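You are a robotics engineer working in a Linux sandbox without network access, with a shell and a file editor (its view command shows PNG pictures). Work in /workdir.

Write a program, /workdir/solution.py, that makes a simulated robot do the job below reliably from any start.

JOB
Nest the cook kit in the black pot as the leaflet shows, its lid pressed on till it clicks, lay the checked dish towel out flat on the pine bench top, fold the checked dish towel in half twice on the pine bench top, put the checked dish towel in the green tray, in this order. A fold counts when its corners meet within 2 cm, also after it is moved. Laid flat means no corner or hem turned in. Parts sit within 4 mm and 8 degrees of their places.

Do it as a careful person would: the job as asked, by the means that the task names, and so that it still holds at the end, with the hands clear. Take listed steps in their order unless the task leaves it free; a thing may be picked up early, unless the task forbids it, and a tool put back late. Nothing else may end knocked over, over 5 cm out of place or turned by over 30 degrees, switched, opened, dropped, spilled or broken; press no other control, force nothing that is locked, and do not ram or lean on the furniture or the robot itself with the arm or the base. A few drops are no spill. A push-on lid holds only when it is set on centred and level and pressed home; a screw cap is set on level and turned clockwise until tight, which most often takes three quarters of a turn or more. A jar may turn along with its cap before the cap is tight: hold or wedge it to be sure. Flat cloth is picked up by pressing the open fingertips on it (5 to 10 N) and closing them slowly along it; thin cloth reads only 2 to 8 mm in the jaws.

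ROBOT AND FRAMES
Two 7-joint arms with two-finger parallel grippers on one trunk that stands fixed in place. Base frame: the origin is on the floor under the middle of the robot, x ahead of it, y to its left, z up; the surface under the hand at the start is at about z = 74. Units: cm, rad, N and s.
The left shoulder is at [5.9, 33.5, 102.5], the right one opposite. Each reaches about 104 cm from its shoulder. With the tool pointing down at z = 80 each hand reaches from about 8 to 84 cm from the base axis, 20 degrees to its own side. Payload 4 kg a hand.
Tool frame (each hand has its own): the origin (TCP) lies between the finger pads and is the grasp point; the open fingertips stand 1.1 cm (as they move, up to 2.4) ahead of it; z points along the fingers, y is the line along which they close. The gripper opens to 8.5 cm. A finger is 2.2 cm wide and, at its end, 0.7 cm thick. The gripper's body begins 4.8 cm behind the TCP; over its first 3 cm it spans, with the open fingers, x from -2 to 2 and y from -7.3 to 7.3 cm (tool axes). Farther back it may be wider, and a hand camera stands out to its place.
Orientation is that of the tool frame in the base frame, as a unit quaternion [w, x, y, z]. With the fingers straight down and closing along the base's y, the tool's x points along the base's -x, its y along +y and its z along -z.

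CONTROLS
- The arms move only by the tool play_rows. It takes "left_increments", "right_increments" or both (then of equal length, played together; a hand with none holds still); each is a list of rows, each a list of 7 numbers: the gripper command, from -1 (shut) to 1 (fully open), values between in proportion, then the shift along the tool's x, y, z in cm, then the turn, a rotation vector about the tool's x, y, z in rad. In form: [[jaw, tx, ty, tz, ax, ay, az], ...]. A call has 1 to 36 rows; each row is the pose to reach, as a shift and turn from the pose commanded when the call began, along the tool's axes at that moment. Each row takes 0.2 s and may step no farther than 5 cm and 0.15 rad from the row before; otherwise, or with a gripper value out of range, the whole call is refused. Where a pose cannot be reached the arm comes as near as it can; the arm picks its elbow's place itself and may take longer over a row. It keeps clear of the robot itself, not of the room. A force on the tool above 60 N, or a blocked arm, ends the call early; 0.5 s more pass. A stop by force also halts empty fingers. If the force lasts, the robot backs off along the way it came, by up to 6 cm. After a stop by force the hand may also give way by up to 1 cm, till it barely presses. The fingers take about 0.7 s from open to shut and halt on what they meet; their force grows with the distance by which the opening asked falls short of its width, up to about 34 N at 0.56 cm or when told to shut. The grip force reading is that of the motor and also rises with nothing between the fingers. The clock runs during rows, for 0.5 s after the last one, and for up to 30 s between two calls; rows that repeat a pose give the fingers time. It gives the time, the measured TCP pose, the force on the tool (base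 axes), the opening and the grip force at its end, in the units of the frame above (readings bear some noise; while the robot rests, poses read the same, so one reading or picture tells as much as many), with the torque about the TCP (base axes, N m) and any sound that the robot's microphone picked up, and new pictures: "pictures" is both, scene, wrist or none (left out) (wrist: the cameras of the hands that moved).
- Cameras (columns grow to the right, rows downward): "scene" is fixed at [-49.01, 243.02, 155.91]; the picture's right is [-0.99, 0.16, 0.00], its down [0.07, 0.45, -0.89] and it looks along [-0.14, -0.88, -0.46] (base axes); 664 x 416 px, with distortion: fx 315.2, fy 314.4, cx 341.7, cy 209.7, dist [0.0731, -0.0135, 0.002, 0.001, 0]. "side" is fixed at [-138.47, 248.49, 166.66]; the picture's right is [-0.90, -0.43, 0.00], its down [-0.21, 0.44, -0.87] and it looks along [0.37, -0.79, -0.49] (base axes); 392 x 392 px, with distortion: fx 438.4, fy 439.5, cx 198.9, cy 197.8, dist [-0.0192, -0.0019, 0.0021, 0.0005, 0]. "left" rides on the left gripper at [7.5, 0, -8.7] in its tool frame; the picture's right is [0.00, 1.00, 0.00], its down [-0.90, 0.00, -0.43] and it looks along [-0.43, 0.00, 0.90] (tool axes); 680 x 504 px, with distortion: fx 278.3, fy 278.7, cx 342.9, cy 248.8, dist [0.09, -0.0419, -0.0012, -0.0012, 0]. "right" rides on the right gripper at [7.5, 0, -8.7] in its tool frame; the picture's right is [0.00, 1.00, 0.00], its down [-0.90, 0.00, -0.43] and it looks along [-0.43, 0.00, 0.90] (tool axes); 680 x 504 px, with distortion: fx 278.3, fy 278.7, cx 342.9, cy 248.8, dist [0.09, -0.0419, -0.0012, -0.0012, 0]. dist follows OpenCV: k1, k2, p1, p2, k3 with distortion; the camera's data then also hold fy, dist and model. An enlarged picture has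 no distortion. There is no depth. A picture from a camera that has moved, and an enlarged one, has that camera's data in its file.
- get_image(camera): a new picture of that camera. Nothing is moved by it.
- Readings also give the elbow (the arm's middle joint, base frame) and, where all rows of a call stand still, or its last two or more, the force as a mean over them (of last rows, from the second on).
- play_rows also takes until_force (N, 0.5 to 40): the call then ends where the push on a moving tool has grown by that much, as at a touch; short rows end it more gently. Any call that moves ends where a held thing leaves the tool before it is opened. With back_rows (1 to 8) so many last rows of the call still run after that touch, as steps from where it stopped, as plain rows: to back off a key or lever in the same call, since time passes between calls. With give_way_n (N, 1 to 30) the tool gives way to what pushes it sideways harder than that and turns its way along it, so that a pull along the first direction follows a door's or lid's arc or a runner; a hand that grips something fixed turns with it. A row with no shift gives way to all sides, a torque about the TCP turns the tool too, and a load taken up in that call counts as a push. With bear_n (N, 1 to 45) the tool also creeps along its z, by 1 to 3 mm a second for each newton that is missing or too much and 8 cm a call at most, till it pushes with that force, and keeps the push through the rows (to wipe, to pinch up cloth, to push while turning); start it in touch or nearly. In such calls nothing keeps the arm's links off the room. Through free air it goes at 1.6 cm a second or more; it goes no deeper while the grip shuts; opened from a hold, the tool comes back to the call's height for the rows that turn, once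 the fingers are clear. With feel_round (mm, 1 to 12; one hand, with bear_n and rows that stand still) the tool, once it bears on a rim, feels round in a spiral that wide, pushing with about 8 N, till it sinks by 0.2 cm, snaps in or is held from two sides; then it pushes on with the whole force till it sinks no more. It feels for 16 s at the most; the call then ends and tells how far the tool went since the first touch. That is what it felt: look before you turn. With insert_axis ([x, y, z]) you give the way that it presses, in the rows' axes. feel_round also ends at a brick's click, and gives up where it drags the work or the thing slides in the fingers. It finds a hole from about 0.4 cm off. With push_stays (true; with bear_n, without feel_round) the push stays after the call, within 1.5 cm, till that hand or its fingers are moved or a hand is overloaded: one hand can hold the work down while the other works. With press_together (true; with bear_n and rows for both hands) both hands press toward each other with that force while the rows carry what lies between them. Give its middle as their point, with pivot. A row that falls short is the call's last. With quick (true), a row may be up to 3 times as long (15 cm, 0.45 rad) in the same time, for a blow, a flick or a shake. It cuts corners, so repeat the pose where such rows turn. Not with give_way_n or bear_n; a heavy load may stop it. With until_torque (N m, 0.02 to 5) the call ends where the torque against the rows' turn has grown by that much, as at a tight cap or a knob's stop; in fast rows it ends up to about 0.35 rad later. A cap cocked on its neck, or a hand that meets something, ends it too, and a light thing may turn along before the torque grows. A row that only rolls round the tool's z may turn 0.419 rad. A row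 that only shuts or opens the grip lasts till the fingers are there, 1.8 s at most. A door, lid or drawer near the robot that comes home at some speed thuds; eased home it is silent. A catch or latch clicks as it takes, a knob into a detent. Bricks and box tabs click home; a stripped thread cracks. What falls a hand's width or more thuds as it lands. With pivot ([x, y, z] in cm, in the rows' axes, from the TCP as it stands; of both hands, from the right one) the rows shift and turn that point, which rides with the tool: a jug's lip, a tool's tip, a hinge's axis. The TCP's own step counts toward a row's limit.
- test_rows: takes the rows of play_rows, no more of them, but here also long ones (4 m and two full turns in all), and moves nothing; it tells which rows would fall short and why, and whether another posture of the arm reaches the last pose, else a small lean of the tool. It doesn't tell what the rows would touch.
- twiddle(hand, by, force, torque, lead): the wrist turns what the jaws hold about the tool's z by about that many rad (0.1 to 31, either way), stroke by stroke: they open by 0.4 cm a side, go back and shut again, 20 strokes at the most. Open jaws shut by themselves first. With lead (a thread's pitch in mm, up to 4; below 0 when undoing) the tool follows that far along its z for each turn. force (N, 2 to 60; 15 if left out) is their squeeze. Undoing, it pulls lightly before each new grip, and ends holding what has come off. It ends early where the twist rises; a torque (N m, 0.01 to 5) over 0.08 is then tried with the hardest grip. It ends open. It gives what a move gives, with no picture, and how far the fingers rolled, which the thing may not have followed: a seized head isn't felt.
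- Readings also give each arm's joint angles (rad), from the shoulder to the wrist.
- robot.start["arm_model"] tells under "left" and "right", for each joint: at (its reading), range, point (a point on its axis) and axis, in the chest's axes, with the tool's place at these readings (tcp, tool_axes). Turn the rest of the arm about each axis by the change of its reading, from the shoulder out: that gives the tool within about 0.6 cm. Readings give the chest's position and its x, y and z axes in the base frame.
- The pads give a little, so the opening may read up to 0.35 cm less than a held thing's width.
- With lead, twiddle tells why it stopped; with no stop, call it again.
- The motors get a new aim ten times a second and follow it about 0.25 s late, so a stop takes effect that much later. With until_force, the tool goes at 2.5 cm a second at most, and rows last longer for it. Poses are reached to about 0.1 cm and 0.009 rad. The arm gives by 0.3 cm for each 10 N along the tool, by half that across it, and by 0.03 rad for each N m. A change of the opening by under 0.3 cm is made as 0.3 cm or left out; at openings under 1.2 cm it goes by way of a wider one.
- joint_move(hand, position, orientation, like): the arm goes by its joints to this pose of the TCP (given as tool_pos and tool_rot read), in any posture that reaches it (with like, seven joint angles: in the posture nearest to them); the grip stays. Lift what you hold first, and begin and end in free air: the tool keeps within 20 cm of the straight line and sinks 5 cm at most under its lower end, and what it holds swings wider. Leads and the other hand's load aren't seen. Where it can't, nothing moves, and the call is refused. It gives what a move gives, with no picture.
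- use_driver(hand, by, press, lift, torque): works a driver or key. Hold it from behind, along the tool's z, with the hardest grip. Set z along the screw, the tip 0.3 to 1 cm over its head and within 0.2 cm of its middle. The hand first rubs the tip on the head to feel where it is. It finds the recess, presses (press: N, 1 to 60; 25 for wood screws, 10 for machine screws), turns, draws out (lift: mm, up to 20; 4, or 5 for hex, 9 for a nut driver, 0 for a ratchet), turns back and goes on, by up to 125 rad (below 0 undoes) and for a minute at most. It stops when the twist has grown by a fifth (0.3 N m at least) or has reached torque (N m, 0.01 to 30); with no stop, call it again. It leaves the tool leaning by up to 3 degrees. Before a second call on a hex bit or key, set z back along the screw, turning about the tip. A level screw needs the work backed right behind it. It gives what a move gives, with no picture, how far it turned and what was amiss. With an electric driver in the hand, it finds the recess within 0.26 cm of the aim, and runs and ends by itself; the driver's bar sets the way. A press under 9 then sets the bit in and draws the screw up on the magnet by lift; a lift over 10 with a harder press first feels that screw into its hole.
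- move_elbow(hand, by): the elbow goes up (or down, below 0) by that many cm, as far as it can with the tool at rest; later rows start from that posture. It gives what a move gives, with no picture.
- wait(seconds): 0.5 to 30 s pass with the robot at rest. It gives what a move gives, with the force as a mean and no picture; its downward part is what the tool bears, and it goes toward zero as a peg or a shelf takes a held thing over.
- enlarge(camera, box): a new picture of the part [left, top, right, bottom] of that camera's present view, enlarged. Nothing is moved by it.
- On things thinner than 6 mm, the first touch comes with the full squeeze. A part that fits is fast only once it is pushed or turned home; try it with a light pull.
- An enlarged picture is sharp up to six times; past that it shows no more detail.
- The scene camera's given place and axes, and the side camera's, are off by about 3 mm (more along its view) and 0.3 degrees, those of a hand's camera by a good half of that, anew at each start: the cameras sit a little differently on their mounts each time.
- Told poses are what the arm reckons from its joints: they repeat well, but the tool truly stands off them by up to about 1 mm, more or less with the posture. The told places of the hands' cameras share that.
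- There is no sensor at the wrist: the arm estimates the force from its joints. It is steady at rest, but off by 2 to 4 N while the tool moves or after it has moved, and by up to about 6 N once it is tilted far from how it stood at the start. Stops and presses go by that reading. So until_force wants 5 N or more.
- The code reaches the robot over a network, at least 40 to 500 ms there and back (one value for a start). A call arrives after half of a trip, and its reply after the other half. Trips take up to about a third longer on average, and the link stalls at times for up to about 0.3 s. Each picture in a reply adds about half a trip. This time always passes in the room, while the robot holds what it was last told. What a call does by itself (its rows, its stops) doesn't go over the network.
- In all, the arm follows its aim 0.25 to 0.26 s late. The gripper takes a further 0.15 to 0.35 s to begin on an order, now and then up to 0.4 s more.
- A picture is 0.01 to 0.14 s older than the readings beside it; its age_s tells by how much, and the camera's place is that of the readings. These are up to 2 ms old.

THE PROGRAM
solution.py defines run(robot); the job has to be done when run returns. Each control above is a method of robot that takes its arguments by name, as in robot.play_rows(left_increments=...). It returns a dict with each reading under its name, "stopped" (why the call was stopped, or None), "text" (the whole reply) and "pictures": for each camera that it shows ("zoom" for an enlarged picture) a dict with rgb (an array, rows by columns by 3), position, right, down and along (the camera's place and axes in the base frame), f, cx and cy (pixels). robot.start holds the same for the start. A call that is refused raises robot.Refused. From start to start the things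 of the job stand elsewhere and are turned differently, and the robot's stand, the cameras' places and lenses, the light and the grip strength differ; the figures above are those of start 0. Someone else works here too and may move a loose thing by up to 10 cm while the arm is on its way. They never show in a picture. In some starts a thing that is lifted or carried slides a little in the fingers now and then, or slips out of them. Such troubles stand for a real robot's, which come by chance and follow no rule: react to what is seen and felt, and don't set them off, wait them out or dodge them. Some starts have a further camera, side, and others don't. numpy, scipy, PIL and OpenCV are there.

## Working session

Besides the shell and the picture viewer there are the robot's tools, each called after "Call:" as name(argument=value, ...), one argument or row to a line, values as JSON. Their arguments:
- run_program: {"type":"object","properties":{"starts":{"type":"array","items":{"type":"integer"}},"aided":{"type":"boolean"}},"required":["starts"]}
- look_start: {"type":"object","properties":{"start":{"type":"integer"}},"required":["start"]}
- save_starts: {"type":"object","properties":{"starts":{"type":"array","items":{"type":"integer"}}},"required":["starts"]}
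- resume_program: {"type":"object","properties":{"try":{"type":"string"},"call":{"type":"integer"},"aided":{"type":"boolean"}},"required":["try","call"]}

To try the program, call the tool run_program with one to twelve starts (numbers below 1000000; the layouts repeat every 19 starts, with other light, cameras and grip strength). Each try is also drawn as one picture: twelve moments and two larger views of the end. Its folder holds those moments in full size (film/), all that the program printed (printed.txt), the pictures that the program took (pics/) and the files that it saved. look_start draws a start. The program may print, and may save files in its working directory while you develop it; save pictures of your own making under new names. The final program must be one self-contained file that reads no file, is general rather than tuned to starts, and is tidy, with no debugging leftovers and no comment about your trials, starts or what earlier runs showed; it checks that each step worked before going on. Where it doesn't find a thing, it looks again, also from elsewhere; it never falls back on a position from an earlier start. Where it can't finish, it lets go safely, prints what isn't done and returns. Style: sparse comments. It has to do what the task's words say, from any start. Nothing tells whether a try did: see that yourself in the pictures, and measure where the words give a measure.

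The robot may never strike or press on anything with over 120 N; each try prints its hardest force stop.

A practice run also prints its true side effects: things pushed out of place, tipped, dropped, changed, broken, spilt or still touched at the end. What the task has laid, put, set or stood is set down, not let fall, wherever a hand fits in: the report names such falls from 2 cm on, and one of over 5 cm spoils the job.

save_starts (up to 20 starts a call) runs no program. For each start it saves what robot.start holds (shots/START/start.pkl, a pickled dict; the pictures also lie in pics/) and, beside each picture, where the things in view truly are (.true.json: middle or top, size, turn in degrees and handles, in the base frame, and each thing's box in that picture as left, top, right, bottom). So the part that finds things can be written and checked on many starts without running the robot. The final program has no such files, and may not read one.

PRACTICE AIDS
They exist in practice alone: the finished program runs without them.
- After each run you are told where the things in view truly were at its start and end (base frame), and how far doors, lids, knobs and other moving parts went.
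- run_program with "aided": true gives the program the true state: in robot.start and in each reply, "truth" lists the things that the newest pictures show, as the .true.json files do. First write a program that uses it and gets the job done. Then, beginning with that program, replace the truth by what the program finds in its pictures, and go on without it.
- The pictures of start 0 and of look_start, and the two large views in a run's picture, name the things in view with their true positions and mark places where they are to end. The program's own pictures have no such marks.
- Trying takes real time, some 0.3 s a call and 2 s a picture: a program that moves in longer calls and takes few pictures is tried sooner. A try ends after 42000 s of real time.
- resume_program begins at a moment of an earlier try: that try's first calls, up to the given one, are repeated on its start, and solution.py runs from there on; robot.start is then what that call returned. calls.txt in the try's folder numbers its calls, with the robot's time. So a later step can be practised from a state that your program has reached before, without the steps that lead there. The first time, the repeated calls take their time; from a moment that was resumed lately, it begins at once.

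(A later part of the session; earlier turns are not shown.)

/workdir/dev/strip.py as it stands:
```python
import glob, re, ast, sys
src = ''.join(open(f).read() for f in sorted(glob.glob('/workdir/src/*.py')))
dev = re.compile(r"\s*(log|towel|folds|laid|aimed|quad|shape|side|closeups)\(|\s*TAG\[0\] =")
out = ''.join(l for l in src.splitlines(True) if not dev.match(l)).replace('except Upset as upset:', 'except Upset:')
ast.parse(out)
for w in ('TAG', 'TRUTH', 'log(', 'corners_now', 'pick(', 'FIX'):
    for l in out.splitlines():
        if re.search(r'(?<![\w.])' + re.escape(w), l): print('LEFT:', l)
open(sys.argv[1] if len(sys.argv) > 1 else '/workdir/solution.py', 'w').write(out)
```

```bash
cd /workdir && python3 dev/strip.py && wc solution.py && sed -n 1,520p solution.py
```

```text
 1973 11349 97551 solution.py
"""Nest the cook kit, then flatten the dish towel, fold it twice and lay it in the tray."""
from collections import namedtuple
from functools import partial
from itertools import permutations

import cv2
import numpy as np
from scipy import ndimage, optimize
from scipy.spatial.transform import Rotation

BENCH = 74.0
HANDS = ('left', 'right')
SIDE = {'left': 1.0, 'right': -1.0}
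OTHER = {'left': 'right', 'right': 'left'}
SHOULDER = {hand: np.array([5.9, 33.5 * SIDE[hand], 102.5]) for hand in HANDS}
UPPER_ARM, FOREARM, WRIST_LENGTH = 42.1, 31.4, 31.0
WRIST_RANGE, WRIST_BEND = (25.4, 72.6), 1.92
CAMERA_OUT, CAMERA_BACK = 7.5, 8.7
OPEN = 8.5
DOWN = np.diag([-1.0, 1.0, -1.0])


class Failed(Exception):
    """A step cannot be finished."""


# ---------------------------------------------------------------- geometry

def vec(*values):
    return np.array(values, float)


def at(xy, z):
    return vec(xy[0], xy[1], z)


def norm(v):
    return float(np.linalg.norm(v))


def unit(v):
    return np.asarray(v, float) / max(norm(v), 1e-9)


def heading(angle):
    return vec(np.cos(angle), np.sin(angle))


def angle_of(v):
    return float(np.arctan2(v[1], v[0]))


def across(v):
    return vec(-v[1], v[0])


def wrap(angle, near=0.0, period=2 * np.pi):
    return near + (angle - near + period / 2) % period - period / 2


def tip_ahead(gap):
    """How far the fingertips stand ahead of the TCP at this opening."""
    return np.sqrt(5.75 ** 2 - (gap / 2 - 0.57) ** 2) - 3.32


class Pose(namedtuple('Pose', 'p yaw gap lean', defaults=[(0.0, 0.0)])):
    """TCP place, turn about the vertical, opening, and the way the fingers lean (rad).

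    At yaw 0 the fingers close along y and the camera stands out toward -x.
    """

    @property
    def matrix(self):
        tilt = Rotation.from_rotvec([self.lean[1], -self.lean[0], 0.0])
        return (tilt * Rotation.from_euler('z', self.yaw)).as_matrix() @ DOWN

    def but(self, **changes):
        return self._replace(**changes)

    def shifted(self, x=0.0, y=0.0, z=0.0):
        return self.but(p=self.p + vec(x, y, z))

    def blend(self, other, t):
        return Pose(self.p + (other.p - self.p) * t, self.yaw + (other.yaw - self.yaw) * t, other.gap,
                    np.add(self.lean, np.subtract(other.lean, self.lean) * t))


def easy_yaw(hand, xy):
    """The yaw in the middle of the wrist's range: the camera points away from the shoulder."""
    return angle_of(np.subtract(xy[:2], SHOULDER[hand][:2])) + np.pi * SIDE[hand]


def unwound(hand, pose):
    return pose.but(yaw=wrap(pose.yaw, easy_yaw(hand, pose.p)))


def twist(hand, xy, yaw):
    return abs(wrap(yaw - easy_yaw(hand, xy)))


def wrist_offset(hand, pose):
    return pose.p - pose.matrix[:, 2] * WRIST_LENGTH - SHOULDER[hand]


def reachable(hand, pose):
    """Whether the wrist is in the arm's range, and not bent too far with the elbow up."""
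    offset = wrist_offset(hand, pose)
    distance = norm(offset)
    if not WRIST_RANGE[0] <= distance <= WRIST_RANGE[1]:
        return False
    dip = np.arccos((distance ** 2 + FOREARM ** 2 - UPPER_ARM ** 2) / (2 * distance * FOREARM))
    slope = np.arcsin(offset[2] / distance) - dip
    return at(unit(offset[:2]) * np.cos(slope), np.sin(slope)) @ pose.matrix[:, 2] > np.cos(WRIST_BEND)


def within_reach(hand, pose, limit=0.9):
    """The pose with the least further lean that the arm can reach."""
    outward = unit((pose.p - SHOULDER[hand])[:2])
    way = -outward if norm(wrist_offset(hand, pose)) < WRIST_RANGE[0] else outward
    for lean in np.arange(0.0, limit, 0.02):
        leaned = pose.but(lean=np.add(pose.lean, way * lean))
        if reachable(hand, leaned):
            break
    return leaned


def camera_pose(hand, xy, height, yaw, gap=OPEN):
    """The pose that puts the hand's camera at this place, looking down."""
    pose = Pose(at(xy, height), yaw, gap)
    for _ in range(3):
        pose = pose.but(p=at(xy, height) - pose.matrix @ vec(CAMERA_OUT, 0.0, -CAMERA_BACK))
        pose = within_reach(hand, pose.but(lean=(0.0, 0.0)))
    return pose


def aimed_pose(hand, target, height, yaw=np.pi):
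    """The pose that has this place on the bench in the middle of the camera's free view."""
    xy = vec(*target[:2])
    for _ in range(8):
        pose = camera_pose(hand, xy, height, yaw)
        ray = pose.matrix @ vec(-0.155, 0.0, 1.0)
        xy += 0.5 * (target[:2] - xy - ray[:2] * (BENCH - height) / ray[2])
    return pose


# ---------------------------------------------------------------- pictures

class View:
    """A picture with its camera."""

    def __init__(self, picture, correction=(0.0, 0.0, 0.0)):
        self.rgb = np.asarray(picture['rgb'], np.float32)
        self.origin = np.asarray(picture['position'], float) + correction
        self.axes = np.array([picture['right'], picture['down'], picture['along']], float)
        self.focal = vec(picture['f'], picture.get('fy', picture['f']))
        self.centre = vec(picture['cx'], picture['cy'])
        self.dist = np.asarray(picture.get('dist', np.zeros(5)), float)

    def project(self, points):
        local = (np.asarray(points, float) - self.origin) @ self.axes.T
        depth = np.maximum(local[..., 2], 1e-3)
        x, y = local[..., 0] / depth, local[..., 1] / depth
        r2 = x * x + y * y
        k1, k2, p1, p2, k3 = self.dist
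        radial = 1 + r2 * (k1 + r2 * (k2 + r2 * k3))
        u = x * radial + 2 * p1 * x * y + p2 * (r2 + 2 * x * x)
        v = y * radial + p1 * (r2 + 2 * y * y) + 2 * p2 * x * y
        pixels = np.stack([u, v], -1) * self.focal + self.centre
        pixels[r2 > 2.2] = -1e4
        return pixels

    def sample(self, points):
        """Colours at a 2-D array of points, and which of them the picture holds."""
        pixels = self.project(points).astype(np.float32)
        height, width = self.rgb.shape[:2]
        seen = (pixels >= 1).all(-1) & (pixels[..., 0] < width - 2) & (pixels[..., 1] < height - 2)
        colours = cv2.remap(self.rgb, pixels[..., 0], pixels[..., 1], cv2.INTER_LINEAR,
                            borderMode=cv2.BORDER_REPLICATE)
        return colours, seen

    def past_fingers(self, points, gap=0.0):
        """Which of the points lie in the part of the picture that the fingers leave free."""
        column, row = np.moveaxis((self.project(points) - self.centre) / self.focal, -1, 0)
        return (row < 0.13) | (row < 0.55) & (abs(column) < 0.04 * (gap - 0.8))


# ---------------------------------------------------------------- the arms

class Arms:
    def __init__(self, robot):
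        self.robot = robot
        self.last = robot.start
        self.gap = {hand: OPEN for hand in HANDS}
        self.mount = {hand: np.zeros(3) for hand in HANDS}
        self.sounds = []

    def note(self, reply):
        self.last = reply
        self.sounds += [line for line in reply['text'].splitlines() if line.startswith('heard')]
        return reply['stopped']

    def matrix(self, hand):
        w, x, y, z = self.last[hand + '_tool_rot']
        return Rotation.from_quat([x, y, z, w]).as_matrix()

    def pose(self, hand):
        matrix = self.matrix(hand)
        lean = unit(matrix[:2, 2]) * np.arccos(np.clip(-matrix[2, 2], -1, 1))
        upright = Rotation.from_rotvec([-lean[1], lean[0], 0.0]).as_matrix() @ matrix
        yaw = np.arctan2(-upright[0, 1], upright[1, 1])
        return unwound(hand, Pose(vec(*self.last[hand + '_tool_pos']), yaw, self.gap[hand], lean))

    def width(self, hand):
        return self.last[hand + '_finger_gap']

    def squeeze(self, hand):
        return self.last[hand + '_grip_force']

    def force(self, hand):
        return vec(*self.last[hand + '_force'])

    def rows(self, hand, poses):
        p, matrix = self.pose(hand).p, self.matrix(hand)
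        return [[float(np.clip(2 * pose.gap / OPEN - 1, -1, 1)), *map(float, matrix.T @ (pose.p - p)),
                 *map(float, Rotation.from_matrix(matrix.T @ pose.matrix).as_rotvec())] for pose in poses]

    def paths(self, legs, step, turn_step=0.13):
        """Rows along straight legs, each a {hand: pose}."""
        here = {hand: self.pose(hand) for hand in legs[0]}
        paths = {hand: [] for hand in here}
        for leg in legs:
            leg = {hand: unwound(hand, goal) for hand, goal in leg.items()}
            count = 1
            for hand, goal in leg.items():
                turn = abs(goal.yaw - here[hand].yaw) + norm(np.subtract(goal.lean, here[hand].lean))
                count = max(count, int(np.ceil(max(norm(goal.p - here[hand].p) / step, turn / turn_step))))
            for hand, goal in leg.items():
                paths[hand] += [here[hand].blend(goal, (i + 1) / count) for i in range(count)]
                here[hand] = goal
        return paths

    def play(self, paths, **options):
        """Run equally long lists of poses; returns why they were stopped, or None."""
        while any(paths.values()):
            paths = self.paths([{hand: path[i] for hand, path in paths.items()}
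                                for i in range(len(next(iter(paths.values()))))], 4.9, 0.148)
            part = {hand: path[:21] for hand, path in paths.items()}
            paths = {hand: path[21:] for hand, path in paths.items()}
            stopped = self.note(self.robot.play_rows(
                **{hand + '_increments': self.rows(hand, path) for hand, path in part.items()}, **options))
            self.gap.update({hand: path[-1].gap for hand, path in part.items()})
            if stopped:
                return stopped
            if 'out of reach' in self.last['text'] and any(
                    norm(self.pose(hand).p - path[-1].p) > 1.5 for hand, path in part.items()):
                return 'out of reach'
        return None

    def both(self, *legs, step=4.0, **options):
        return self.play(self.paths(legs, step), **options)

    def move(self, hand, *poses, step=4.0, **options):
        return self.both(*[{hand: pose} for pose in poses], step=step, **options)

    def jaws(self, hands, gaps, **options):
        rows = [[float(np.clip(2 * gap / OPEN - 1, -1, 1))] + [0.0] * 6 for gap in gaps]
        self.gap.update({hand: gaps[-1] for hand in hands})
        return self.note(self.robot.play_rows(**{hand + '_increments': rows for hand in hands}, **options))

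    def travel(self, hand, goal, height, **options):
        """Up to the height, across, and down to the goal."""
        here = self.pose(hand)
        poses = [within_reach(hand, goal.but(p=at(goal.p, max(height, goal.p[2]))))]
        if here.p[2] < height - 0.5:
            poses.insert(0, within_reach(hand, here.but(p=at(here.p, height))))
        if goal.p[2] < height - 0.01:
            poses.append(within_reach(hand, goal))
        return self.move(hand, *poses, **options)

    def settle(self, hand, goal):
        """Take out what a move left over."""
        if norm(goal.p - self.pose(hand).p) > 0.07:
            self.move(hand, goal)

    def pause(self, seconds):
        self.note(self.robot.wait(seconds=seconds))

    def square_up(self, hand, pose):
        """Go to a pose in free air by the joints, with the elbow up and the wrist unwound."""
        pose = unwound(hand, pose)
        easy = easy_yaw(hand, pose.p)
        like = [-SIDE[hand] * wrap(easy - np.pi), 0.4, 0.0, 1.5, 0.0, 1.3, SIDE[hand] * (easy - pose.yaw)]
        x, y, z, w = map(float, Rotation.from_matrix(pose.matrix).as_quat())
        try:
            self.note(self.robot.joint_move(hand=hand, position=pose.p.tolist(), orientation=[w, x, y, z],
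                                            like=[float(angle) for angle in like]))
        except self.robot.Refused:
            self.move(hand, pose.but(gap=self.gap[hand]))

    def look(self, hand, box=None):
        if box is None:
            picture = self.robot.get_image(camera=hand)['pictures'][hand]
        else:
            picture = self.robot.enlarge(camera=hand, box=[int(v) for v in box])['pictures']['zoom']
        return View(picture, self.matrix(hand) @ self.mount[hand])


class Grid:
    """A square-celled map of a level patch; rows run along x, columns along y."""

    def __init__(self, low, high, cell):
        self.low, self.cell = np.asarray(low, float), cell
        self.shape = tuple(np.ceil((np.asarray(high) - self.low) / cell).astype(int))
        self.xy = self.place(np.moveaxis(np.indices(self.shape), 0, -1))

    def place(self, index):
        return self.low + np.asarray(index) * self.cell

    def index(self, xy):
        return (np.asarray(xy)[..., :2] - self.low) / self.cell

    def points(self, z):
        return np.dstack([self.xy, np.full(self.shape, z)])

    def read(self, layer, xy):
        index = np.moveaxis(self.index(xy), -1, 0)
        flat = ndimage.map_coordinates(layer.astype(np.float32), index.reshape(2, -1), order=1)
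        return flat.reshape(index.shape[1:])

    def peak(self, layer):
        return self.place(np.unravel_index(layer.argmax(), self.shape)), float(layer.max())

    def distance(self, xy):
        return np.linalg.norm(self.xy - xy, axis=-1)

    def disc(self, outer, inner=-1.0):
        """Offsets of a kernel's cells, and weights that average over a ring."""
        reach = int(np.ceil(outer / self.cell)) + 1
        offsets = np.moveaxis(np.mgrid[-reach:reach + 1, -reach:reach + 1], 0, -1) * self.cell
        radius = np.linalg.norm(offsets, axis=-1)
        weight = np.clip(np.minimum(outer - radius, radius - inner) / self.cell + 0.5, 0, 1)
        return offsets, (weight / weight.sum()).astype(np.float32)

    def ring_mean(self, layer, outer, inner=-1.0):
        return correlate(layer, self.disc(outer, inner)[1])


def correlate(layer, kernel):
    return cv2.filter2D(layer.astype(np.float32), -1, kernel.astype(np.float32), borderType=cv2.BORDER_CONSTANT)


def blur(layer, sigma):
    return cv2.GaussianBlur(layer.astype(np.float32), (0, 0), sigma)


def ramp(value, low, high):
    return np.clip((value - low) / (high - low), 0, 1)


def rectangle(points):
    """The smallest rectangle round the points: its middle, the way of its shorter sides, and its sides."""
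    middle, sides, degrees = cv2.minAreaRect(points.astype(np.float32))
    angle = np.radians(degrees) + np.pi / 2 * (sides[1] < sides[0])
    return vec(*middle), heading(wrap(angle, 0.0, np.pi)), np.sort(sides)


def log_colour(colours):
    return np.log(colours + 14.0)


LIGHT, RED, BLUE = range(3)


def tints(colours, reference):
    """Lightness, redness and blueness against a reference colour."""
    change = log_colour(colours) - reference
    return np.stack([change.mean(-1), change[..., 0] - change[..., 1], change[..., 2] - change[..., 1]], -1)


def pine_colour(view):
    """The colour of the bench top in this picture: the brighter, warmer part of what lies level with it."""
    points = Grid((25, -80), (80, 55), 1.0).points(BENCH)
    colours, seen = view.sample(points)
    colours = log_colour(colours[seen & view.past_fingers(points)])
    warmth = colours[:, 0] - colours[:, 2]
    colours = colours[warmth >= np.percentile(warmth, 30)]
    lightness = colours.mean(1)
    return np.median(colours[lightness >= np.median(lightness)], axis=0)


def edge_field(colours, seen, soft=0.035):
    """Edge direction as a doubled angle, of length near 1 on a clear edge."""
    smooth = blur(log_colour(colours), 0.8)
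    dx, dy = np.gradient(smooth, axis=(0, 1))
    xx, yy, xy = (blur((a * b).mean(-1), 0.8) for a, b in ((dx, dx), (dy, dy), (dx, dy)))
    scale = seen / (xx + yy + soft ** 2)
    return (xx - yy) * scale, 2 * xy * scale


def circle_evidence(grid, colours, seen, radius):
    """For each cell, how much of a circle round it lies on edges that run along it."""
    cosine, sine = edge_field(colours, seen)
    offsets, weight = grid.disc(radius + 0.1, radius - 0.1)
    angle = 2 * np.arctan2(offsets[..., 1], offsets[..., 0])
    return correlate(cosine, weight * np.cos(angle)) + correlate(sine, weight * np.sin(angle))


Circle = namedtuple('Circle', 'centre radius support')


def fit_circle(view, centre, z, radius, reach=0.5, spread=0.0, bright=False):
    """The level circle that best fits the edges (or bright lines) near a guess; support is 0 to 1."""
    spokes = heading(np.linspace(0, 2 * np.pi, 120, endpoint=False)).T
    cell = 0.02
    for span in (reach, 0.12):
        margin = 1.5 * span + spread + 0.4
        radii = np.arange(radius - margin, radius + margin, cell)
        ring = centre + spokes[:, None] * radii[None, :, None]
        colours, seen = view.sample(np.dstack([ring, np.full(ring.shape[:2], z)]))
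        smooth = ndimage.gaussian_filter(log_colour(colours), (0.7, 0.05 / cell, 0), mode=('wrap', 'nearest', 'nearest'))
        if bright:
            light = smooth.mean(-1)
            strength = np.maximum(light - ndimage.grey_opening(light, (1, int(0.4 / cell))), 0) * 6 * seen
        else:
            strength = np.sqrt((np.gradient(smooth, cell, axis=1) ** 2).mean(-1)) * seen
        strength /= strength + 1.2
        steps = np.linspace(-span, span, max(25, int(span / 0.04)))
        shifts = np.stack(np.meshgrid(steps, steps), -1).reshape(-1, 2)
        best = Circle(centre, radius, -1.0)
        for size in radius + np.arange(-spread, spread + 1e-6, 0.01):
            where = (size + shifts @ spokes.T - radii[0]) / cell
            rays = np.broadcast_to(np.arange(len(spokes)), where.shape)
            scores = ndimage.map_coordinates(strength, [rays, where], order=1).mean(1)
            if scores.max() > best.support:
                best = Circle(centre + shifts[scores.argmax()], size, float(scores.max()))
        centre = best.centre
    return best


# ---------------------------------------------------------------- the cook kit

BOARD = BENCH + 0.9

# A mark is a ring (height, outer and inner radius) whose tint must pass from `low` to `high`.
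Mark = namedtuple('Mark', 'z outer inner tint low high')
# A grip: depth of the fingertips under the top, then the openings to enter, to hold and as held.
Grip = namedtuple('Grip', 'depth entry hold width')
Part = namedtuple('Part', 'name height radius rim_z rim_radius bright seat grip marks')

POT = Part('pot', 7.8, 5.0, 7.8, 5.0, False, 0.0, None,
           [Mark(7.8, 4.9, 4.2, LIGHT, -0.6, -1.0), Mark(7.8, 4.9, 4.2, BLUE, -0.02, 0.08)])
RING = Part('windscreen ring', 5.6, 4.65, 5.6, 4.57, True, 0.3, Grip(1.65, 5.4, 6.9, 6.4),
            [Mark(5.6, 4.7, 4.45, LIGHT, -1.15, -0.8), Mark(5.6, 3.8, -1, BLUE, 0.16, 0.08),
             Mark(5.6, 3.8, -1, BLUE, -0.25, -0.12), Mark(5.6, 3.8, -1, RED, 0.2, 0.1)])
DISH = Part('brass dish', 2.0, 3.85, 2.0, 3.8, False, 0.3, Grip(0.45, 4.6, 6.1, 5.7),
            [Mark(2.0, 3.3, -1, BLUE, 0.02, -0.15), Mark(2.0, 3.3, -1, RED, 0.3, 0.2)])
STOVE = Part('can stove', 4.5, 2.9, 4.5, 2.35, False, 0.5, Grip(0.55, 5.8, 4.4, 4.75),
             [Mark(4.5, 2.0, -1, RED, 0.1, 0.0), Mark(4.5, 2.0, -1, BLUE, 0.0, 0.08),
              Mark(3.9, 2.85, 2.55, LIGHT, -0.35, -0.6), Mark(3.9, 2.85, 2.55, BLUE, 0.06, 0.16),
              Mark(3.9, 2.85, 2.55, RED, -0.12, -0.03)])
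COVER = Part('flame cover', 3.6, 3.25, 2.0, 3.2, False, 3.0, Grip(1.3, 3.0, 0.0, 1.37),
             [Mark(2.0, 2.9, 1.5, RED, 0.1, 0.2), Mark(2.0, 2.9, 1.5, BLUE, 0.15, 0.05)])
MEASURE = Part('fuel measure', 1.6, 1.4, 1.6, 1.4, False, 5.2, Grip(1.0, 4.2, 2.4, 2.77),
               [Mark(1.6, 1.1, -1, LIGHT, -0.5, -0.1), Mark(1.6, 1.1, -1, RED, 0.12, 0.02),
                Mark(1.6, 1.1, -1, BLUE, -0.02, 0.08), Mark(1.6, 2.6, 2.0, BLUE, 0.2, 0.1)])
LID = Part('lid', 2.8, 5.2, 0.9, 5.2, False, 7.1, Grip(1.5, 4.0, 0.0, 2.15),
           [Mark(2.8, 0.8, -1, RED, 0.3, 0.55), Mark(0.9, 4.6, 2.5, BLUE, 0.0, 0.1)])
NESTING = (RING, DISH, STOVE, COVER, MEASURE, LID)
UPTURNED_STOVE = STOVE._replace(rim_z=3.9, rim_radius=2.8, marks=[*STOVE.marks[:2], Mark(4.0, 2.0, -1, LIGHT, -0.8, -0.5)])
KIT_AREA = (20, -20), (82, 58)


def likeness(view, pine, grid, part, foot):
    """For each cell, how well the picture shows this part standing there at height `foot`."""
    points = grid.points(foot + part.rim_z)
    colours, seen = view.sample(points)
    score = np.maximum(circle_evidence(grid, colours, seen, part.rim_radius), 0)
    for mark in part.marks:
        layer = tints(view.sample(grid.points(foot + mark.z))[0], pine)[..., mark.tint]
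        score *= ramp(grid.ring_mean(layer, mark.outer, mark.inner), mark.low, mark.high)
    return score


def shows(view, part, place, foot):
    """The best place for the part within 2 cm of this one, and its likeness there."""
    grid = Grid(place - 9, place + 9, 0.1)
    return grid.peak(likeness(view, pine_colour(view), grid, part, foot) * (grid.distance(place) < 2))


def find_parts(view, parts):
    """Where the picture shows these parts, by name."""
    grid, pine = Grid(*KIT_AREA, 0.14), pine_colour(view)
    free = view.past_fingers(grid.points(BOARD + 3), OPEN)
    scores = {part.name: likeness(view, pine, grid, part, BOARD) * free for part in parts}
    found, left = {}, list(parts)
    while left:
        part = max(left, key=lambda p: scores[p.name].max())
        place, score = grid.peak(scores[part.name])
        if score < 0.3:
            break
        found[part.name] = place
        left.remove(part)
        for other in left:
            scores[other.name][grid.distance(place) < part.radius + other.radius - 1.0] = 0
    return found


def find_fallen_stove(view):
    """The stove's place and its axis if it lies (zero if it is upturned); None if it is seen neither way."""
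    grid, pine = Grid(*KIT_AREA, 0.14), pine_colour(view)
    colours, seen = view.sample(grid.points(BOARD + STOVE.radius))
    tint = tints(colours, pine)
    purple = seen & (tint[..., RED] > 0) & (tint[..., BLUE] > 0.3)
    place, share = grid.peak(grid.ring_mean(purple, 2.6))
    if share > 0.6:
        return rectangle(grid.xy[ndimage.binary_opening(purple, iterations=3) & (grid.distance(place) < 4.2)])[:2]
    place, score = grid.peak(likeness(view, pine, grid, UPTURNED_STOVE, BOARD))
    return (place, np.zeros(2)) if score > 0.6 and shows(view, STOVE, place, BOARD)[1] < 0.55 else None
```

```bash
cd /workdir && sed -n 520,1010p solution.py
```

```text
def hand_outline(gap):
    """Points on the outside of the fingers, body, wrist and camera, in the tool's axes."""
    tip = tip_ahead(gap)
    rings = [(1.1, gap / 2 + 0.7, tip), (1.1, gap / 2 + 1.4, tip - 1.2), (1.5, gap / 2 + 3.1, tip - 4.2), (2.0, 7.3, -4.8),
             (4.0, 4.0, -13.0), (4.0, 4.0, -20.0)]
    fingers = [(x * i, y * j, z) for x, y, z in rings for i in (-1, 1) for j in (-1, -0.7, 0.7, 1)]
    camera = [(x, y, -6.0) for x in (4.0, 7.0, 10.0) for y in (-2.5, 0.0, 2.5)]
    return np.array(fingers + camera)


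def clearance(pose, obstacles):
    """Least distance from the hand to upright cylinders given as (place, radius, top)."""
    points = pose.p + hand_outline(pose.gap) @ pose.matrix.T
    room = 9.0
    for place, radius, top in obstacles:
        beside = np.linalg.norm(points[:, :2] - place, axis=1) - radius
        room = min(room, np.maximum(beside, points[:, 2] - top).min())
    return room


def swung(pose, yaw):
    """The pose turned about the vertical, lean and all."""
    turn = yaw - pose.yaw
    return pose.but(yaw=yaw, lean=np.cos(turn) * np.asarray(pose.lean) + np.sin(turn) * across(pose.lean))


class Kit:
    """Nests the cook kit with the left hand."""

    hand = 'left'
    CLEAR = 91.0
    CARRY = BOARD + POT.height + 1.3
    VIEW = 20.0
    LOOKOUTS = [((56, 24), 126, 0.0), ((52, 12), 120, -0.4), ((64, 34), 122, 0.3), ((44, 18), 120, 1.2),
                ((50, 36), 120, -1.4), ((60, 4), 124, 0.0)]

    def __init__(self, arms):
        self.arms = arms
        self.places = {}
        self.dish_offset = np.zeros(2)

    @property
    def pot(self):
        return self.places[POT.name]

    def overviews(self, first=0):
        for xy, height, turn in self.LOOKOUTS[first:] + self.LOOKOUTS[:first]:
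            self.arms.travel(self.hand, camera_pose(self.hand, xy, height, np.pi + turn), self.CLEAR + 5)
            yield self.arms.look(self.hand)

    def survey(self, wanted, loose, first=0):
        """Look over the bench from one place after another until the wanted part is found."""
        for view in self.overviews(first):
            found = find_parts(view, [POT, *loose])
            self.places.update({name: place for name, place in found.items()
                                if norm(place - self.places.get(name, np.inf)) > 2.0})
            if wanted.name in found:
                return True
        return False

    def view_from_above(self, part, place, foot, yaw, gap=OPEN):
        camera = place - heading(yaw) * 0.3 * part.radius
        self.arms.travel(self.hand, camera_pose(self.hand, camera, foot + part.rim_z + self.VIEW, yaw, gap), self.CLEAR)
        return self.arms.look(self.hand)

    @staticmethod
    def rim(view, part, place, foot, reach=0.5, spread=None):
        z = foot + part.rim_z
        spread = 0.12 * (part is STOVE) if spread is None else spread
        return fit_circle(view, place, z, part.rim_radius, reach, spread, part.bright and view.origin[2] > z + 16)

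    def calibrate(self):
        """Find the camera's mounting error from two opposite views of the pot."""
        for _ in range(4):
            fits = []
            for turn in (-np.pi / 2, np.pi / 2):
                view = self.view_from_above(POT, self.pot, BOARD, easy_yaw(self.hand, self.pot) + turn)
                fits.append(self.rim(view, POT, self.pot, BOARD, 0.9, 0.16))
            if min(fit.support for fit in fits) > 0.5 and norm(fits[0].centre - fits[1].centre) < 1.6:
                middle = (fits[0].centre + fits[1].centre) / 2
                rise = self.VIEW * (POT.radius / np.mean([fit.radius for fit in fits]) - 1)
                self.arms.mount[self.hand] += self.arms.matrix(self.hand).T @ at(middle - fits[1].centre, rise)
                self.places[POT.name] = middle
                return
            self.survey(POT, NESTING)
        raise Failed('the pot is not found')

    def obstacles(self, part, place, loose):
        return [(self.places[other.name], other.radius, BOARD + other.height) for other in (POT, *loose)
                if other is not part and other.name in self.places and norm(self.places[other.name] - place) > 1]

    def grip_pose(self, part, place, foot, loose):
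        """The grip that keeps farthest from the other parts and leaves the camera a free view."""
        obstacles = self.obstacles(part, place, loose)
        z = foot + part.height - part.grip.depth + tip_ahead(part.grip.width)

        def merit(pose):
            sight = [place - heading(pose.yaw) * step for step in (3, 5, 7)]
            hidden = any(norm(point - spot) < radius + 1 and top > foot + part.rim_z + 2
                         for point in sight for spot, radius, top in obstacles)
            strain = max(twist(self.hand, xy, pose.yaw) for xy in (place, self.pot))
            crosswise = abs(np.dot(pose.lean, across(heading(pose.yaw))))
            return min(clearance(pose, obstacles), 1.5) - 0.5 * hidden - 0.1 * strain - 9 * (strain > 2.3) - 30 * crosswise

        yaws = easy_yaw(self.hand, place) + np.arange(-22, 23) * 0.1
        return max((within_reach(self.hand, Pose(at(place, z), yaw, part.grip.entry)) for yaw in yaws), key=merit)

    def locate(self, part, loose):
        """Place and foot height of a loose part, measured from straight above."""
        for attempt in range(6):
            if part.name in self.places:
                place = self.places[part.name]
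                yaw = self.grip_pose(part, place, BOARD, loose).yaw
                view = self.view_from_above(part, place, BOARD, yaw, part.grip.entry)
                place, score = shows(view, part, place, BOARD)
                foot = max((BOARD, BENCH), key=lambda z: self.rim(view, part, place, z, spread=0.0).support + 0.15 * (z == BOARD))
                fit = self.rim(view, part, place, foot)
                if fit.support > 0.42 and score > (0.4 if part is STOVE else 0.1):
                    self.places[part.name] = fit.centre
                    return fit.centre, foot
            self.places.pop(part.name, None)
            for _ in range(5):
                if part is not STOVE or not self.tip_stove(loose):
                    break
            if not self.survey(part, loose, attempt):
                break
        return None

    def spot_fallen_stove(self):
        for view in self.overviews():
            found = find_fallen_stove(view)
            for _ in range(2):
                found = found and find_fallen_stove(
                    self.view_from_above(UPTURNED_STOVE, found[0], BOARD, easy_yaw(self.hand, found[0])))
            if found:
                return found
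        return None

    def tip_stove(self, loose):
        """Give the fallen stove a quarter turn, on a place that is cleared already; False if it is not found."""
        arms, hand, found = self.arms, self.hand, self.spot_fallen_stove()
        if not found:
            return False
        place, axis = found
        obstacles = self.obstacles(STOVE, place, loose)

        def merit(pose):
            return min(clearance(pose, obstacles), 0.5) - 0.05 * twist(hand, pose.p, pose.yaw) - 9 * (not reachable(hand, pose))

        grips = [within_reach(hand, Pose(at(place, BOARD + 3.6), angle_of(axis) + turn, 7.4))
                 for turn in np.linspace(0, 2 * np.pi, 4 if axis.any() else 24, endpoint=False)]
        grip = max(grips, key=lambda pose: merit(pose) + 0.7 * abs(heading(pose.yaw) @ axis))
        rest = max((Pose(at(self.places[part.name], BOARD + 3.0), yaw, 7.4, -1.2 * heading(yaw))
                    for part in (RING, DISH) for yaw in np.arange(0, 2 * np.pi, 0.2)), key=merit)
        arms.travel(hand, grip.shifted(z=5), self.CLEAR)
        if self.lower(grip, 0.0) < 1.0:
            arms.jaws([hand], [4.1 if abs(across(heading(grip.yaw)) @ axis) > 0.5 else 5.4] * 2)
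            rest = rest.but(gap=arms.gap[hand])
            arms.travel(hand, rest.shifted(z=3.5), self.CLEAR - 3, step=2.5)
            self.lower(rest, 1.0)
            arms.jaws([hand], [7.4] * 4)
        arms.travel(hand, arms.pose(hand).but(p=at(arms.pose(hand).p, self.CLEAR), lean=(0.0, 0.0)), self.CLEAR)
        arms.square_up(hand, camera_pose(hand, *self.LOOKOUTS[0][:2], np.pi))
        return True

    def holds(self, part, drop):
        """Whether the part sits in the fingers as gripped, its foot `drop` under the TCP."""
        if part.grip.hold < part.grip.entry:
            return abs(self.arms.width(self.hand) - part.grip.width) < 0.3
        tcp = self.arms.pose(self.hand).p
        fit = self.rim(self.arms.look(self.hand), part, tcp[:2], tcp[2] - drop, 0.7)
        return fit.support > 0.35 and norm(fit.centre - tcp[:2]) < 0.7

    def let_go(self, part):
        inside = part.grip.hold > part.grip.entry
        self.arms.jaws([self.hand], [self.arms.width(self.hand) + (-1.0 if inside else 0.7)] * 2)
        here = self.arms.pose(self.hand)
        self.arms.move(self.hand, here.shifted(z=2), here.but(p=at(here.p, self.CLEAR)), step=2.5)

    def lower(self, pose, reserve=0.6):
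        """Go down until something is touched; returns how far above the pose the hand stands."""
        self.arms.move(self.hand, pose.shifted(z=-reserve), step=0.5, until_force=5)
        return self.arms.pose(self.hand).p[2] - pose.p[2]

    def take(self, part, place, foot, loose):
        """Grip the part and lift it; returns the grip's pose, or None."""
        arms, hand = self.arms, self.hand
        grip = self.grip_pose(part, place, foot, loose)
        hover = grip.shifted(z=part.grip.depth + 1.2)
        arms.travel(hand, grip.but(p=at(place, max(hover.p[2], 87.5))), self.CLEAR)
        arms.move(hand, hover, step=1.0, until_force=8)
        fit = self.rim(arms.look(hand), part, place, foot, 0.7)
        if fit.support < 0.35 or norm(fit.centre - place) > 0.7 or self.lower(grip, 0.0) > 0.3:
            arms.move(hand, grip.but(p=at(place, self.CLEAR)))
            return None
        arms.jaws([hand], [part.grip.hold] * 2)
        weak = 0 < part.grip.hold < part.grip.entry and arms.squeeze(hand) < 10
        grip = grip.but(gap=part.grip.hold - 0.35 * weak)
        arms.move(hand, grip.shifted(z=1.0), step=0.5)
        arms.move(hand, grip.shifted(z=self.CARRY - foot), step=2.5)
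        return grip

    def set_back(self, part, grip):
        """Return a badly held part to where it was taken, and let go."""
        self.arms.travel(self.hand, grip.shifted(z=4.0), self.arms.pose(self.hand).p[2], step=2.5)
        self.lower(grip)
        self.let_go(part)

    def tilt_in(self, over, drop):
        """Dip one side of the ring into the pot first, so that the pot's rim guides it."""
        way = -heading(over.yaw)

        def dipped(shift, height, tilt):
            foot = at(self.pot + way * shift, BOARD + POT.height + height)
            return over.but(p=foot + drop * at(-way * np.sin(tilt), np.cos(tilt)), lean=np.add(over.lean, way * tilt))

        self.arms.move(self.hand, dipped(0.35, 1.3, 0.16))
        return self.arms.move(self.hand, dipped(0.35, 0.15, 0.16), dipped(-0.2, 0.15, 0.16), dipped(-0.15, -0.1, 0.08),
                              dipped(-0.1, -0.7, 0.0), dipped(0.0, -1.5, 0.0), step=0.3, until_force=7)

    def centre_dish(self, seated):
        """Push the dish to the middle with the stove that hangs in it."""
        way = -unit(self.dish_offset)
        yaw = wrap(angle_of(way), easy_yaw(self.hand, self.pot), np.pi)
        low = swung(seated, yaw).shifted(z=0.7)
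        self.arms.move(self.hand, low.shifted(z=self.CARRY - BOARD - 1.2))
        self.lower(low, 0.0)
        self.arms.move(self.hand, low.shifted(*way * 0.8), low, step=0.2)
        return swung(seated, yaw)

    def press_lid(self, seated):
        """Press the lid home, trying a little to each side if it will not click."""
        for shift in [(0, 0), *(0.17 * heading(angle) for angle in np.arange(6) * np.pi / 3)]:
            aim = seated.shifted(*shift)
            self.arms.move(self.hand, aim.shifted(z=1.3), step=1.0)
            self.arms.sounds.clear()
            high = self.lower(aim)
            for force in (22, 34, 45) if high < 0.45 else ():
                self.arms.jaws([self.hand], [seated.gap] * 10, bear_n=force)
                if any('snap' in sound or 'click' in sound for sound in self.arms.sounds):
                    return True
            self.arms.move(self.hand, self.arms.pose(self.hand).shifted(z=1.5), step=0.5)
        return False

    def put_in(self, part, grip, drop):
        """Carry the held part to the pot and seat it; False if it has to be taken anew."""
        arms, hand = self.arms, self.hand
        over = grip.but(p=at(self.pot, self.CARRY + drop))
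        if not self.holds(part, drop) or arms.move(hand, over.shifted(*4.5 * heading(over.yaw)), step=2.5):
            return False
        fit = self.rim(arms.look(hand), POT, self.pot, BOARD, 1.6)
        if fit.support < 0.36 or norm(fit.centre - self.pot) > 0.4:
            self.places.pop(POT.name)
            return False
        if arms.move(hand, over, step=1.5) or not self.holds(part, drop):
            return False
        arms.settle(hand, over)
        seated = over.shifted(z=BOARD + part.seat - self.CARRY)
        if part is LID:
            return self.press_lid(seated)
        if part is RING and self.tilt_in(over, drop):
            arms.move(hand, over)
            return False
        if part is STOVE and norm(self.dish_offset) > 0.2:
            seated = self.centre_dish(seated)
        high = self.lower(seated)
        # The fingers cannot follow the dish to the pot's floor, and let it glide down the rest.
        if high > (2.9 if part is DISH else 0.7):
            arms.move(hand, over)
            return False
        if part is DISH:
            arms.move(hand, arms.pose(hand).shifted(z=0.25))
        return True

    def offset_in_pot(self, view, part):
        foot = BOARD + part.seat
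        if part is LID or part in (COVER, MEASURE) and shows(view, part, self.pot, foot)[1] < 0.3:
            return None
        fit = self.rim(view, part, self.pot, foot, min(4.9 - part.radius, 1.6))
        if part in (DISH, STOVE):
            dish = fit_circle(view, self.pot, BOARD + 1.3, 3.7, 0.8, 0.3)
            self.dish_offset = (dish.centre - self.pot) * (dish.support > 0.55)
            fit = dish if part is DISH else fit
        return fit.centre - self.pot if fit.support > (0.55 if part is DISH else 0.45) else None

    def inspect(self, part, loose):
        """Measure the pot from above; returns the part's offset in it, or None if it is not seen there."""
        for _ in range(6):
            if POT.name not in self.places and not self.survey(POT, loose):
                break
            view = self.view_from_above(POT, self.pot, BOARD, easy_yaw(self.hand, self.pot))
            if part is LID and shows(view, LID, self.pot, BOARD + LID.seat)[1] > 0.3:
                return np.zeros(2)
            guess = self.places.pop(POT.name)
            pot = self.rim(view, POT, guess, BOARD, 2.2)
            if pot.support > 0.45:
                self.places[POT.name] = pot.centre
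                if norm(pot.centre - guess) < 0.5:
                    return self.offset_in_pot(view, part)
        raise Failed('the pot is not found')

    def nest(self, part, loose):
        source = self.locate(part, loose)
        for tolerance in np.linspace(0.27, 0.38, 8):
            if source is None:
                break
            grip = self.take(part, *source, loose)
            placed = grip is not None and self.put_in(part, grip, grip.p[2] - source[1])
            if placed:
                self.let_go(part)
            elif grip is not None:
                self.set_back(part, grip)
            offset = self.inspect(part, loose) if grip is not None else None
            if offset is None or part is LID and not placed:
                source = self.locate(part, loose)
            elif part is DISH or max(norm(offset), norm(self.dish_offset) * (part is STOVE)) < tolerance:
                return
            else:
                source = self.pot + offset, BOARD + part.seat
        raise Failed(f'the {part.name} is not nested')

    def run(self):
        if not self.survey(POT, NESTING):
            raise Failed('the pot is not found')
        self.calibrate()
        for index, part in enumerate(NESTING):
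            self.nest(part, NESTING[index:])


# ---------------------------------------------------------------- seeing the towel

PITCH = 3.96
CHECKS = np.array([9, 11])
SIZE = CHECKS * PITCH
WHITE, PALE, DARK = 0.3, 0.75, 1.04

# A corner: its tip, the directions of its short and its long hem, and how unlike a flat corner it looks.
Corner = namedtuple('Corner', 'tip hems flaw')


def weave(along, over):
    """The towel's blueness at a place measured from a crossing, along and across the dark stripe."""
    pale, dark = (ramp(abs(wrap(distance, 0.0, PITCH)), 0.8, 0.35) for distance in (along, over))
    return WHITE + np.maximum(pale * (PALE - WHITE), dark * (DARK - WHITE))


def widened(grid, mask, radius):
    return ndimage.distance_transform_edt(~mask) * grid.cell <= radius


class Cloth:
    """What a picture shows of the towel, taken as lying on the bench."""

    def __init__(self, view, pine, low, high, gap=OPEN, z=BENCH + 0.3):
        self.grid = grid = Grid(low, high, 0.2)
        points = grid.points(z)
        colours, seen = view.sample(points)
        self.seen = seen & view.past_fingers(points, gap)
        tint = tints(colours, pine)
        self.blue = np.clip(tint[..., BLUE] - tint[..., RED], 0, DARK) * ramp(tint[..., BLUE], -0.1, 0.05) * self.seen
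        self.stripes = ndimage.binary_opening((self.blue > 0.55) & (tint[..., BLUE] > 0.3), iterations=1)
        labels, count = ndimage.label(~widened(grid, ~widened(grid, self.stripes, 2.4), 2.4))
        sizes = np.bincount(labels[self.stripes], minlength=count + 2)[1:]
        self.mask = ndimage.binary_fill_holes(labels == sizes.argmax() + 1)
        self.area = self.mask.sum() * grid.cell ** 2
        self.points = grid.xy[self.mask]

    def best_matches(self, scores, floor, spacing):
        """Places, layer numbers and values of the local best of a stack of score maps."""
        best, which = scores.max(0), scores.argmax(0)
        peaks = (best == ndimage.maximum_filter(best, int(spacing / self.grid.cell))) & (best > floor)
        return zip(self.grid.xy[peaks], which[peaks], best[peaks])

    def crossings(self):
        """Places where two stripes cross flat, and the dark stripe's direction at each."""
        offsets, weight = self.grid.disc(1.7)
        mean = correlate(self.blue, weight)
        spread = np.sqrt(np.maximum(correlate(self.blue ** 2, weight) - mean ** 2, 0.02))
        angles, scores = np.arange(30) * np.pi / 30, []
        for angle in angles:
            pattern = weave(offsets @ heading(angle), offsets @ across(heading(angle)))
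            pattern -= (pattern * weight).sum()
            scores.append(correlate(self.blue, pattern * weight / np.sqrt((pattern ** 2 * weight).sum())) / spread)
        found = list(self.best_matches(np.array(scores) * self.mask, 0.78, 4.6))
        return np.reshape([xy for xy, _, _ in found], (-1, 2)), [heading(angles[k]) for _, k, _ in found]

    def lattice(self):
        """The largest unbroken patch of crossings, as an array of places by column and row (nan: none)."""
        places, ways = self.crossings()
        free, best = set(range(len(places))), {(0, 0): vec(np.nan, np.nan)}
        while free:
            first = free.pop()
            patch, queue = {(0, 0): places[first]}, [((0, 0), ways[first])]
            for cell, way in queue:
                for step in ((1, 0), (-1, 0), (0, 1), (0, -1)):
                    onward = step[0] * way + step[1] * across(way)
                    offsets = places - patch[cell]
                    misses = np.hypot((offsets @ onward - PITCH + 0.3) / 1.1, offsets @ across(onward) / 1.2)
                    k, there = misses.argmin(), (cell[0] + step[0], cell[1] + step[1])
                    if misses[k] < 1 and k in free and there not in patch and abs(ways[k] @ way) > 0.85:
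                        free.remove(k)
                        patch[there] = places[k]
                        queue.append((there, ways[k] * np.sign(ways[k] @ way)))
            best = max(best, patch, key=len)
        cells = np.array(list(best)) - np.min(list(best), axis=0)
        lattice = np.full((*(cells.max(0) + 1), 2), np.nan)
        lattice[tuple(cells.T)] = list(best.values())
        return lattice

    def corners(self):
        """The corners that lie fairly flat with bare bench beside them, best first."""
        offsets, _ = self.grid.disc(5.6)
        shapes, flaws = [], []
        for angle in np.arange(48) * np.pi / 24:
            ways = heading(angle), across(heading(angle))
            a, b = offsets @ ways[0], offsets @ ways[1]
            inside = ramp(np.minimum(a, b) + PITCH / 2, -0.2, 0.2)
            weight = np.maximum(abs(a + 0.1), abs(b + 0.1)) < 2.9
            beside = (abs(np.minimum(a, b) + 3.4) < 0.6) & (np.maximum(a, b) < 3.5)
            weight = weight / weight.sum()
            energy = correlate(self.blue ** 2, weight)
            clutter = correlate(self.stripes | ~self.seen, beside / beside.sum())
            for hems, pattern in ((ways, weave(a, b) * inside), (ways[::-1], weave(b, a) * inside)):
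                error = energy - 2 * correlate(self.blue, weight * pattern) + (weight * pattern ** 2).sum()
                flaws.append(np.sqrt(np.maximum(error, 0)) + clutter)
                shapes.append(hems)
        found = [Corner(xy - PITCH / 2 * (shapes[k][0] + shapes[k][1]), shapes[k], -float(score))
                 for xy, k, score in self.best_matches(-np.array(flaws) - ~self.mask, -0.25, 8.0)]
        found = [corner._replace(flaw=corner.flaw + 0.14 * self.dog_eared(corner)) for corner in found]
        return sorted(found, key=lambda corner: corner.flaw)

    def dog_eared(self, corner):
        """Whether the white tip of a corner is turned in."""
        spots = corner.tip + np.moveaxis(np.mgrid[3:10, 3:10], 0, -1) * 0.1 @ corner.hems
        return np.minimum(self.grid.read(self.blue, spots), WHITE).mean() < 0.38 * WHITE

    def short_stubs(self, lattice):
        """How many stripes end short of where the hem should be."""
        count = 0
        for rows in (lattice, lattice[::-1], lattice.swapaxes(0, 1), lattice.swapaxes(0, 1)[::-1]):
            outer = np.where(np.isnan(rows[0]), 2 * rows[1] - rows[2], rows[0])
            inner = np.where(np.isnan(rows[1]), (outer + rows[2]) / 2, rows[1])
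            for end, before in zip(outer[1:-1], inner[1:-1]):
                way = unit(end - before)
                spots = end + 1.4 * way + np.outer([-0.4, 0.0, 0.4], across(way))
                count += not (np.isfinite(spots).all() and self.grid.read(self.blue, spots).max() > 0.5)
        return count

    def faults(self, lattice):
        """How many crossings and stripe ends of the flat towel are missing, and its worst corner's flaw."""
        if lattice.shape[:2] != tuple(CHECKS):
            return np.inf, 1.0
        flaws = [corner.flaw for corner in sheet_corners(lattice, self.corners())]
        return np.isnan(lattice[..., 0]).sum() + 2 * self.short_stubs(lattice), max(flaws)

    def jut(self, rows):
        """How far any layer's stripes reach past the hem that belongs to the first of these rows of crossings."""
        steps, reaches = np.arange(0.8, 6.0, 0.05), []
        for end, before in zip(rows[0], rows[1]):
            if np.isfinite(end + before).all():
                way = unit(end - before)
                spots = end + steps[:, None, None] * way + np.outer(np.linspace(-1.5, 1.5, 13), across(way))
                blue = self.grid.read(self.blue, spots).max(1)
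                reaches.append(steps[blue > (WHITE + blue[0]) / 2].max(initial=0.0))
        return float(np.median(reaches or [0.0])) + 0.12 - PITCH / 2

    def fan(self, corner):
        """How far any layer sticks out past this corner of the top one, against each of its hems."""
        steps, reaches = np.arange(-1.5, 4.0, 0.05), []
        for inward, along in (corner.hems, corner.hems[::-1]):
            spots = corner.tip - steps[:, None, None] * inward + np.outer(np.linspace(-2, 2.5, 24), along)
            covered = (self.grid.read(self.blue, spots) > 0.6 * WHITE).sum(1) >= 3
            reaches.append(steps[np.argmin(covered) if not covered.all() else -1])
        return vec(*reaches)

    def shift_from(self, earlier, place):
        """How far the cloth round this place has moved since an earlier picture, or None if it is unlike."""
        offsets = np.moveaxis(np.mgrid[-30:31, -30:31], 0, -1) * 0.2
        shared = self.grid.read(self.seen, place + offsets) > 0.99
        now = self.grid.read(blur(self.blue, 1.5), place + offsets)[shared]
        before = blur(earlier.blue, 1.0)
        best = np.zeros(2)
        for step in (0.25, 0.04):
            shifts = best + np.moveaxis(np.mgrid[-5:6, -5:6], 0, -1).reshape(-1, 2) * step
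            scores = [np.nan_to_num(np.corrcoef(now, earlier.grid.read(before, place + offsets[shared] - shift))[0, 1])
                      for shift in shifts]
            best = shifts[np.argmax(scores)]
        return best if max(scores) > 0.6 else None

    def innermost(self):
```

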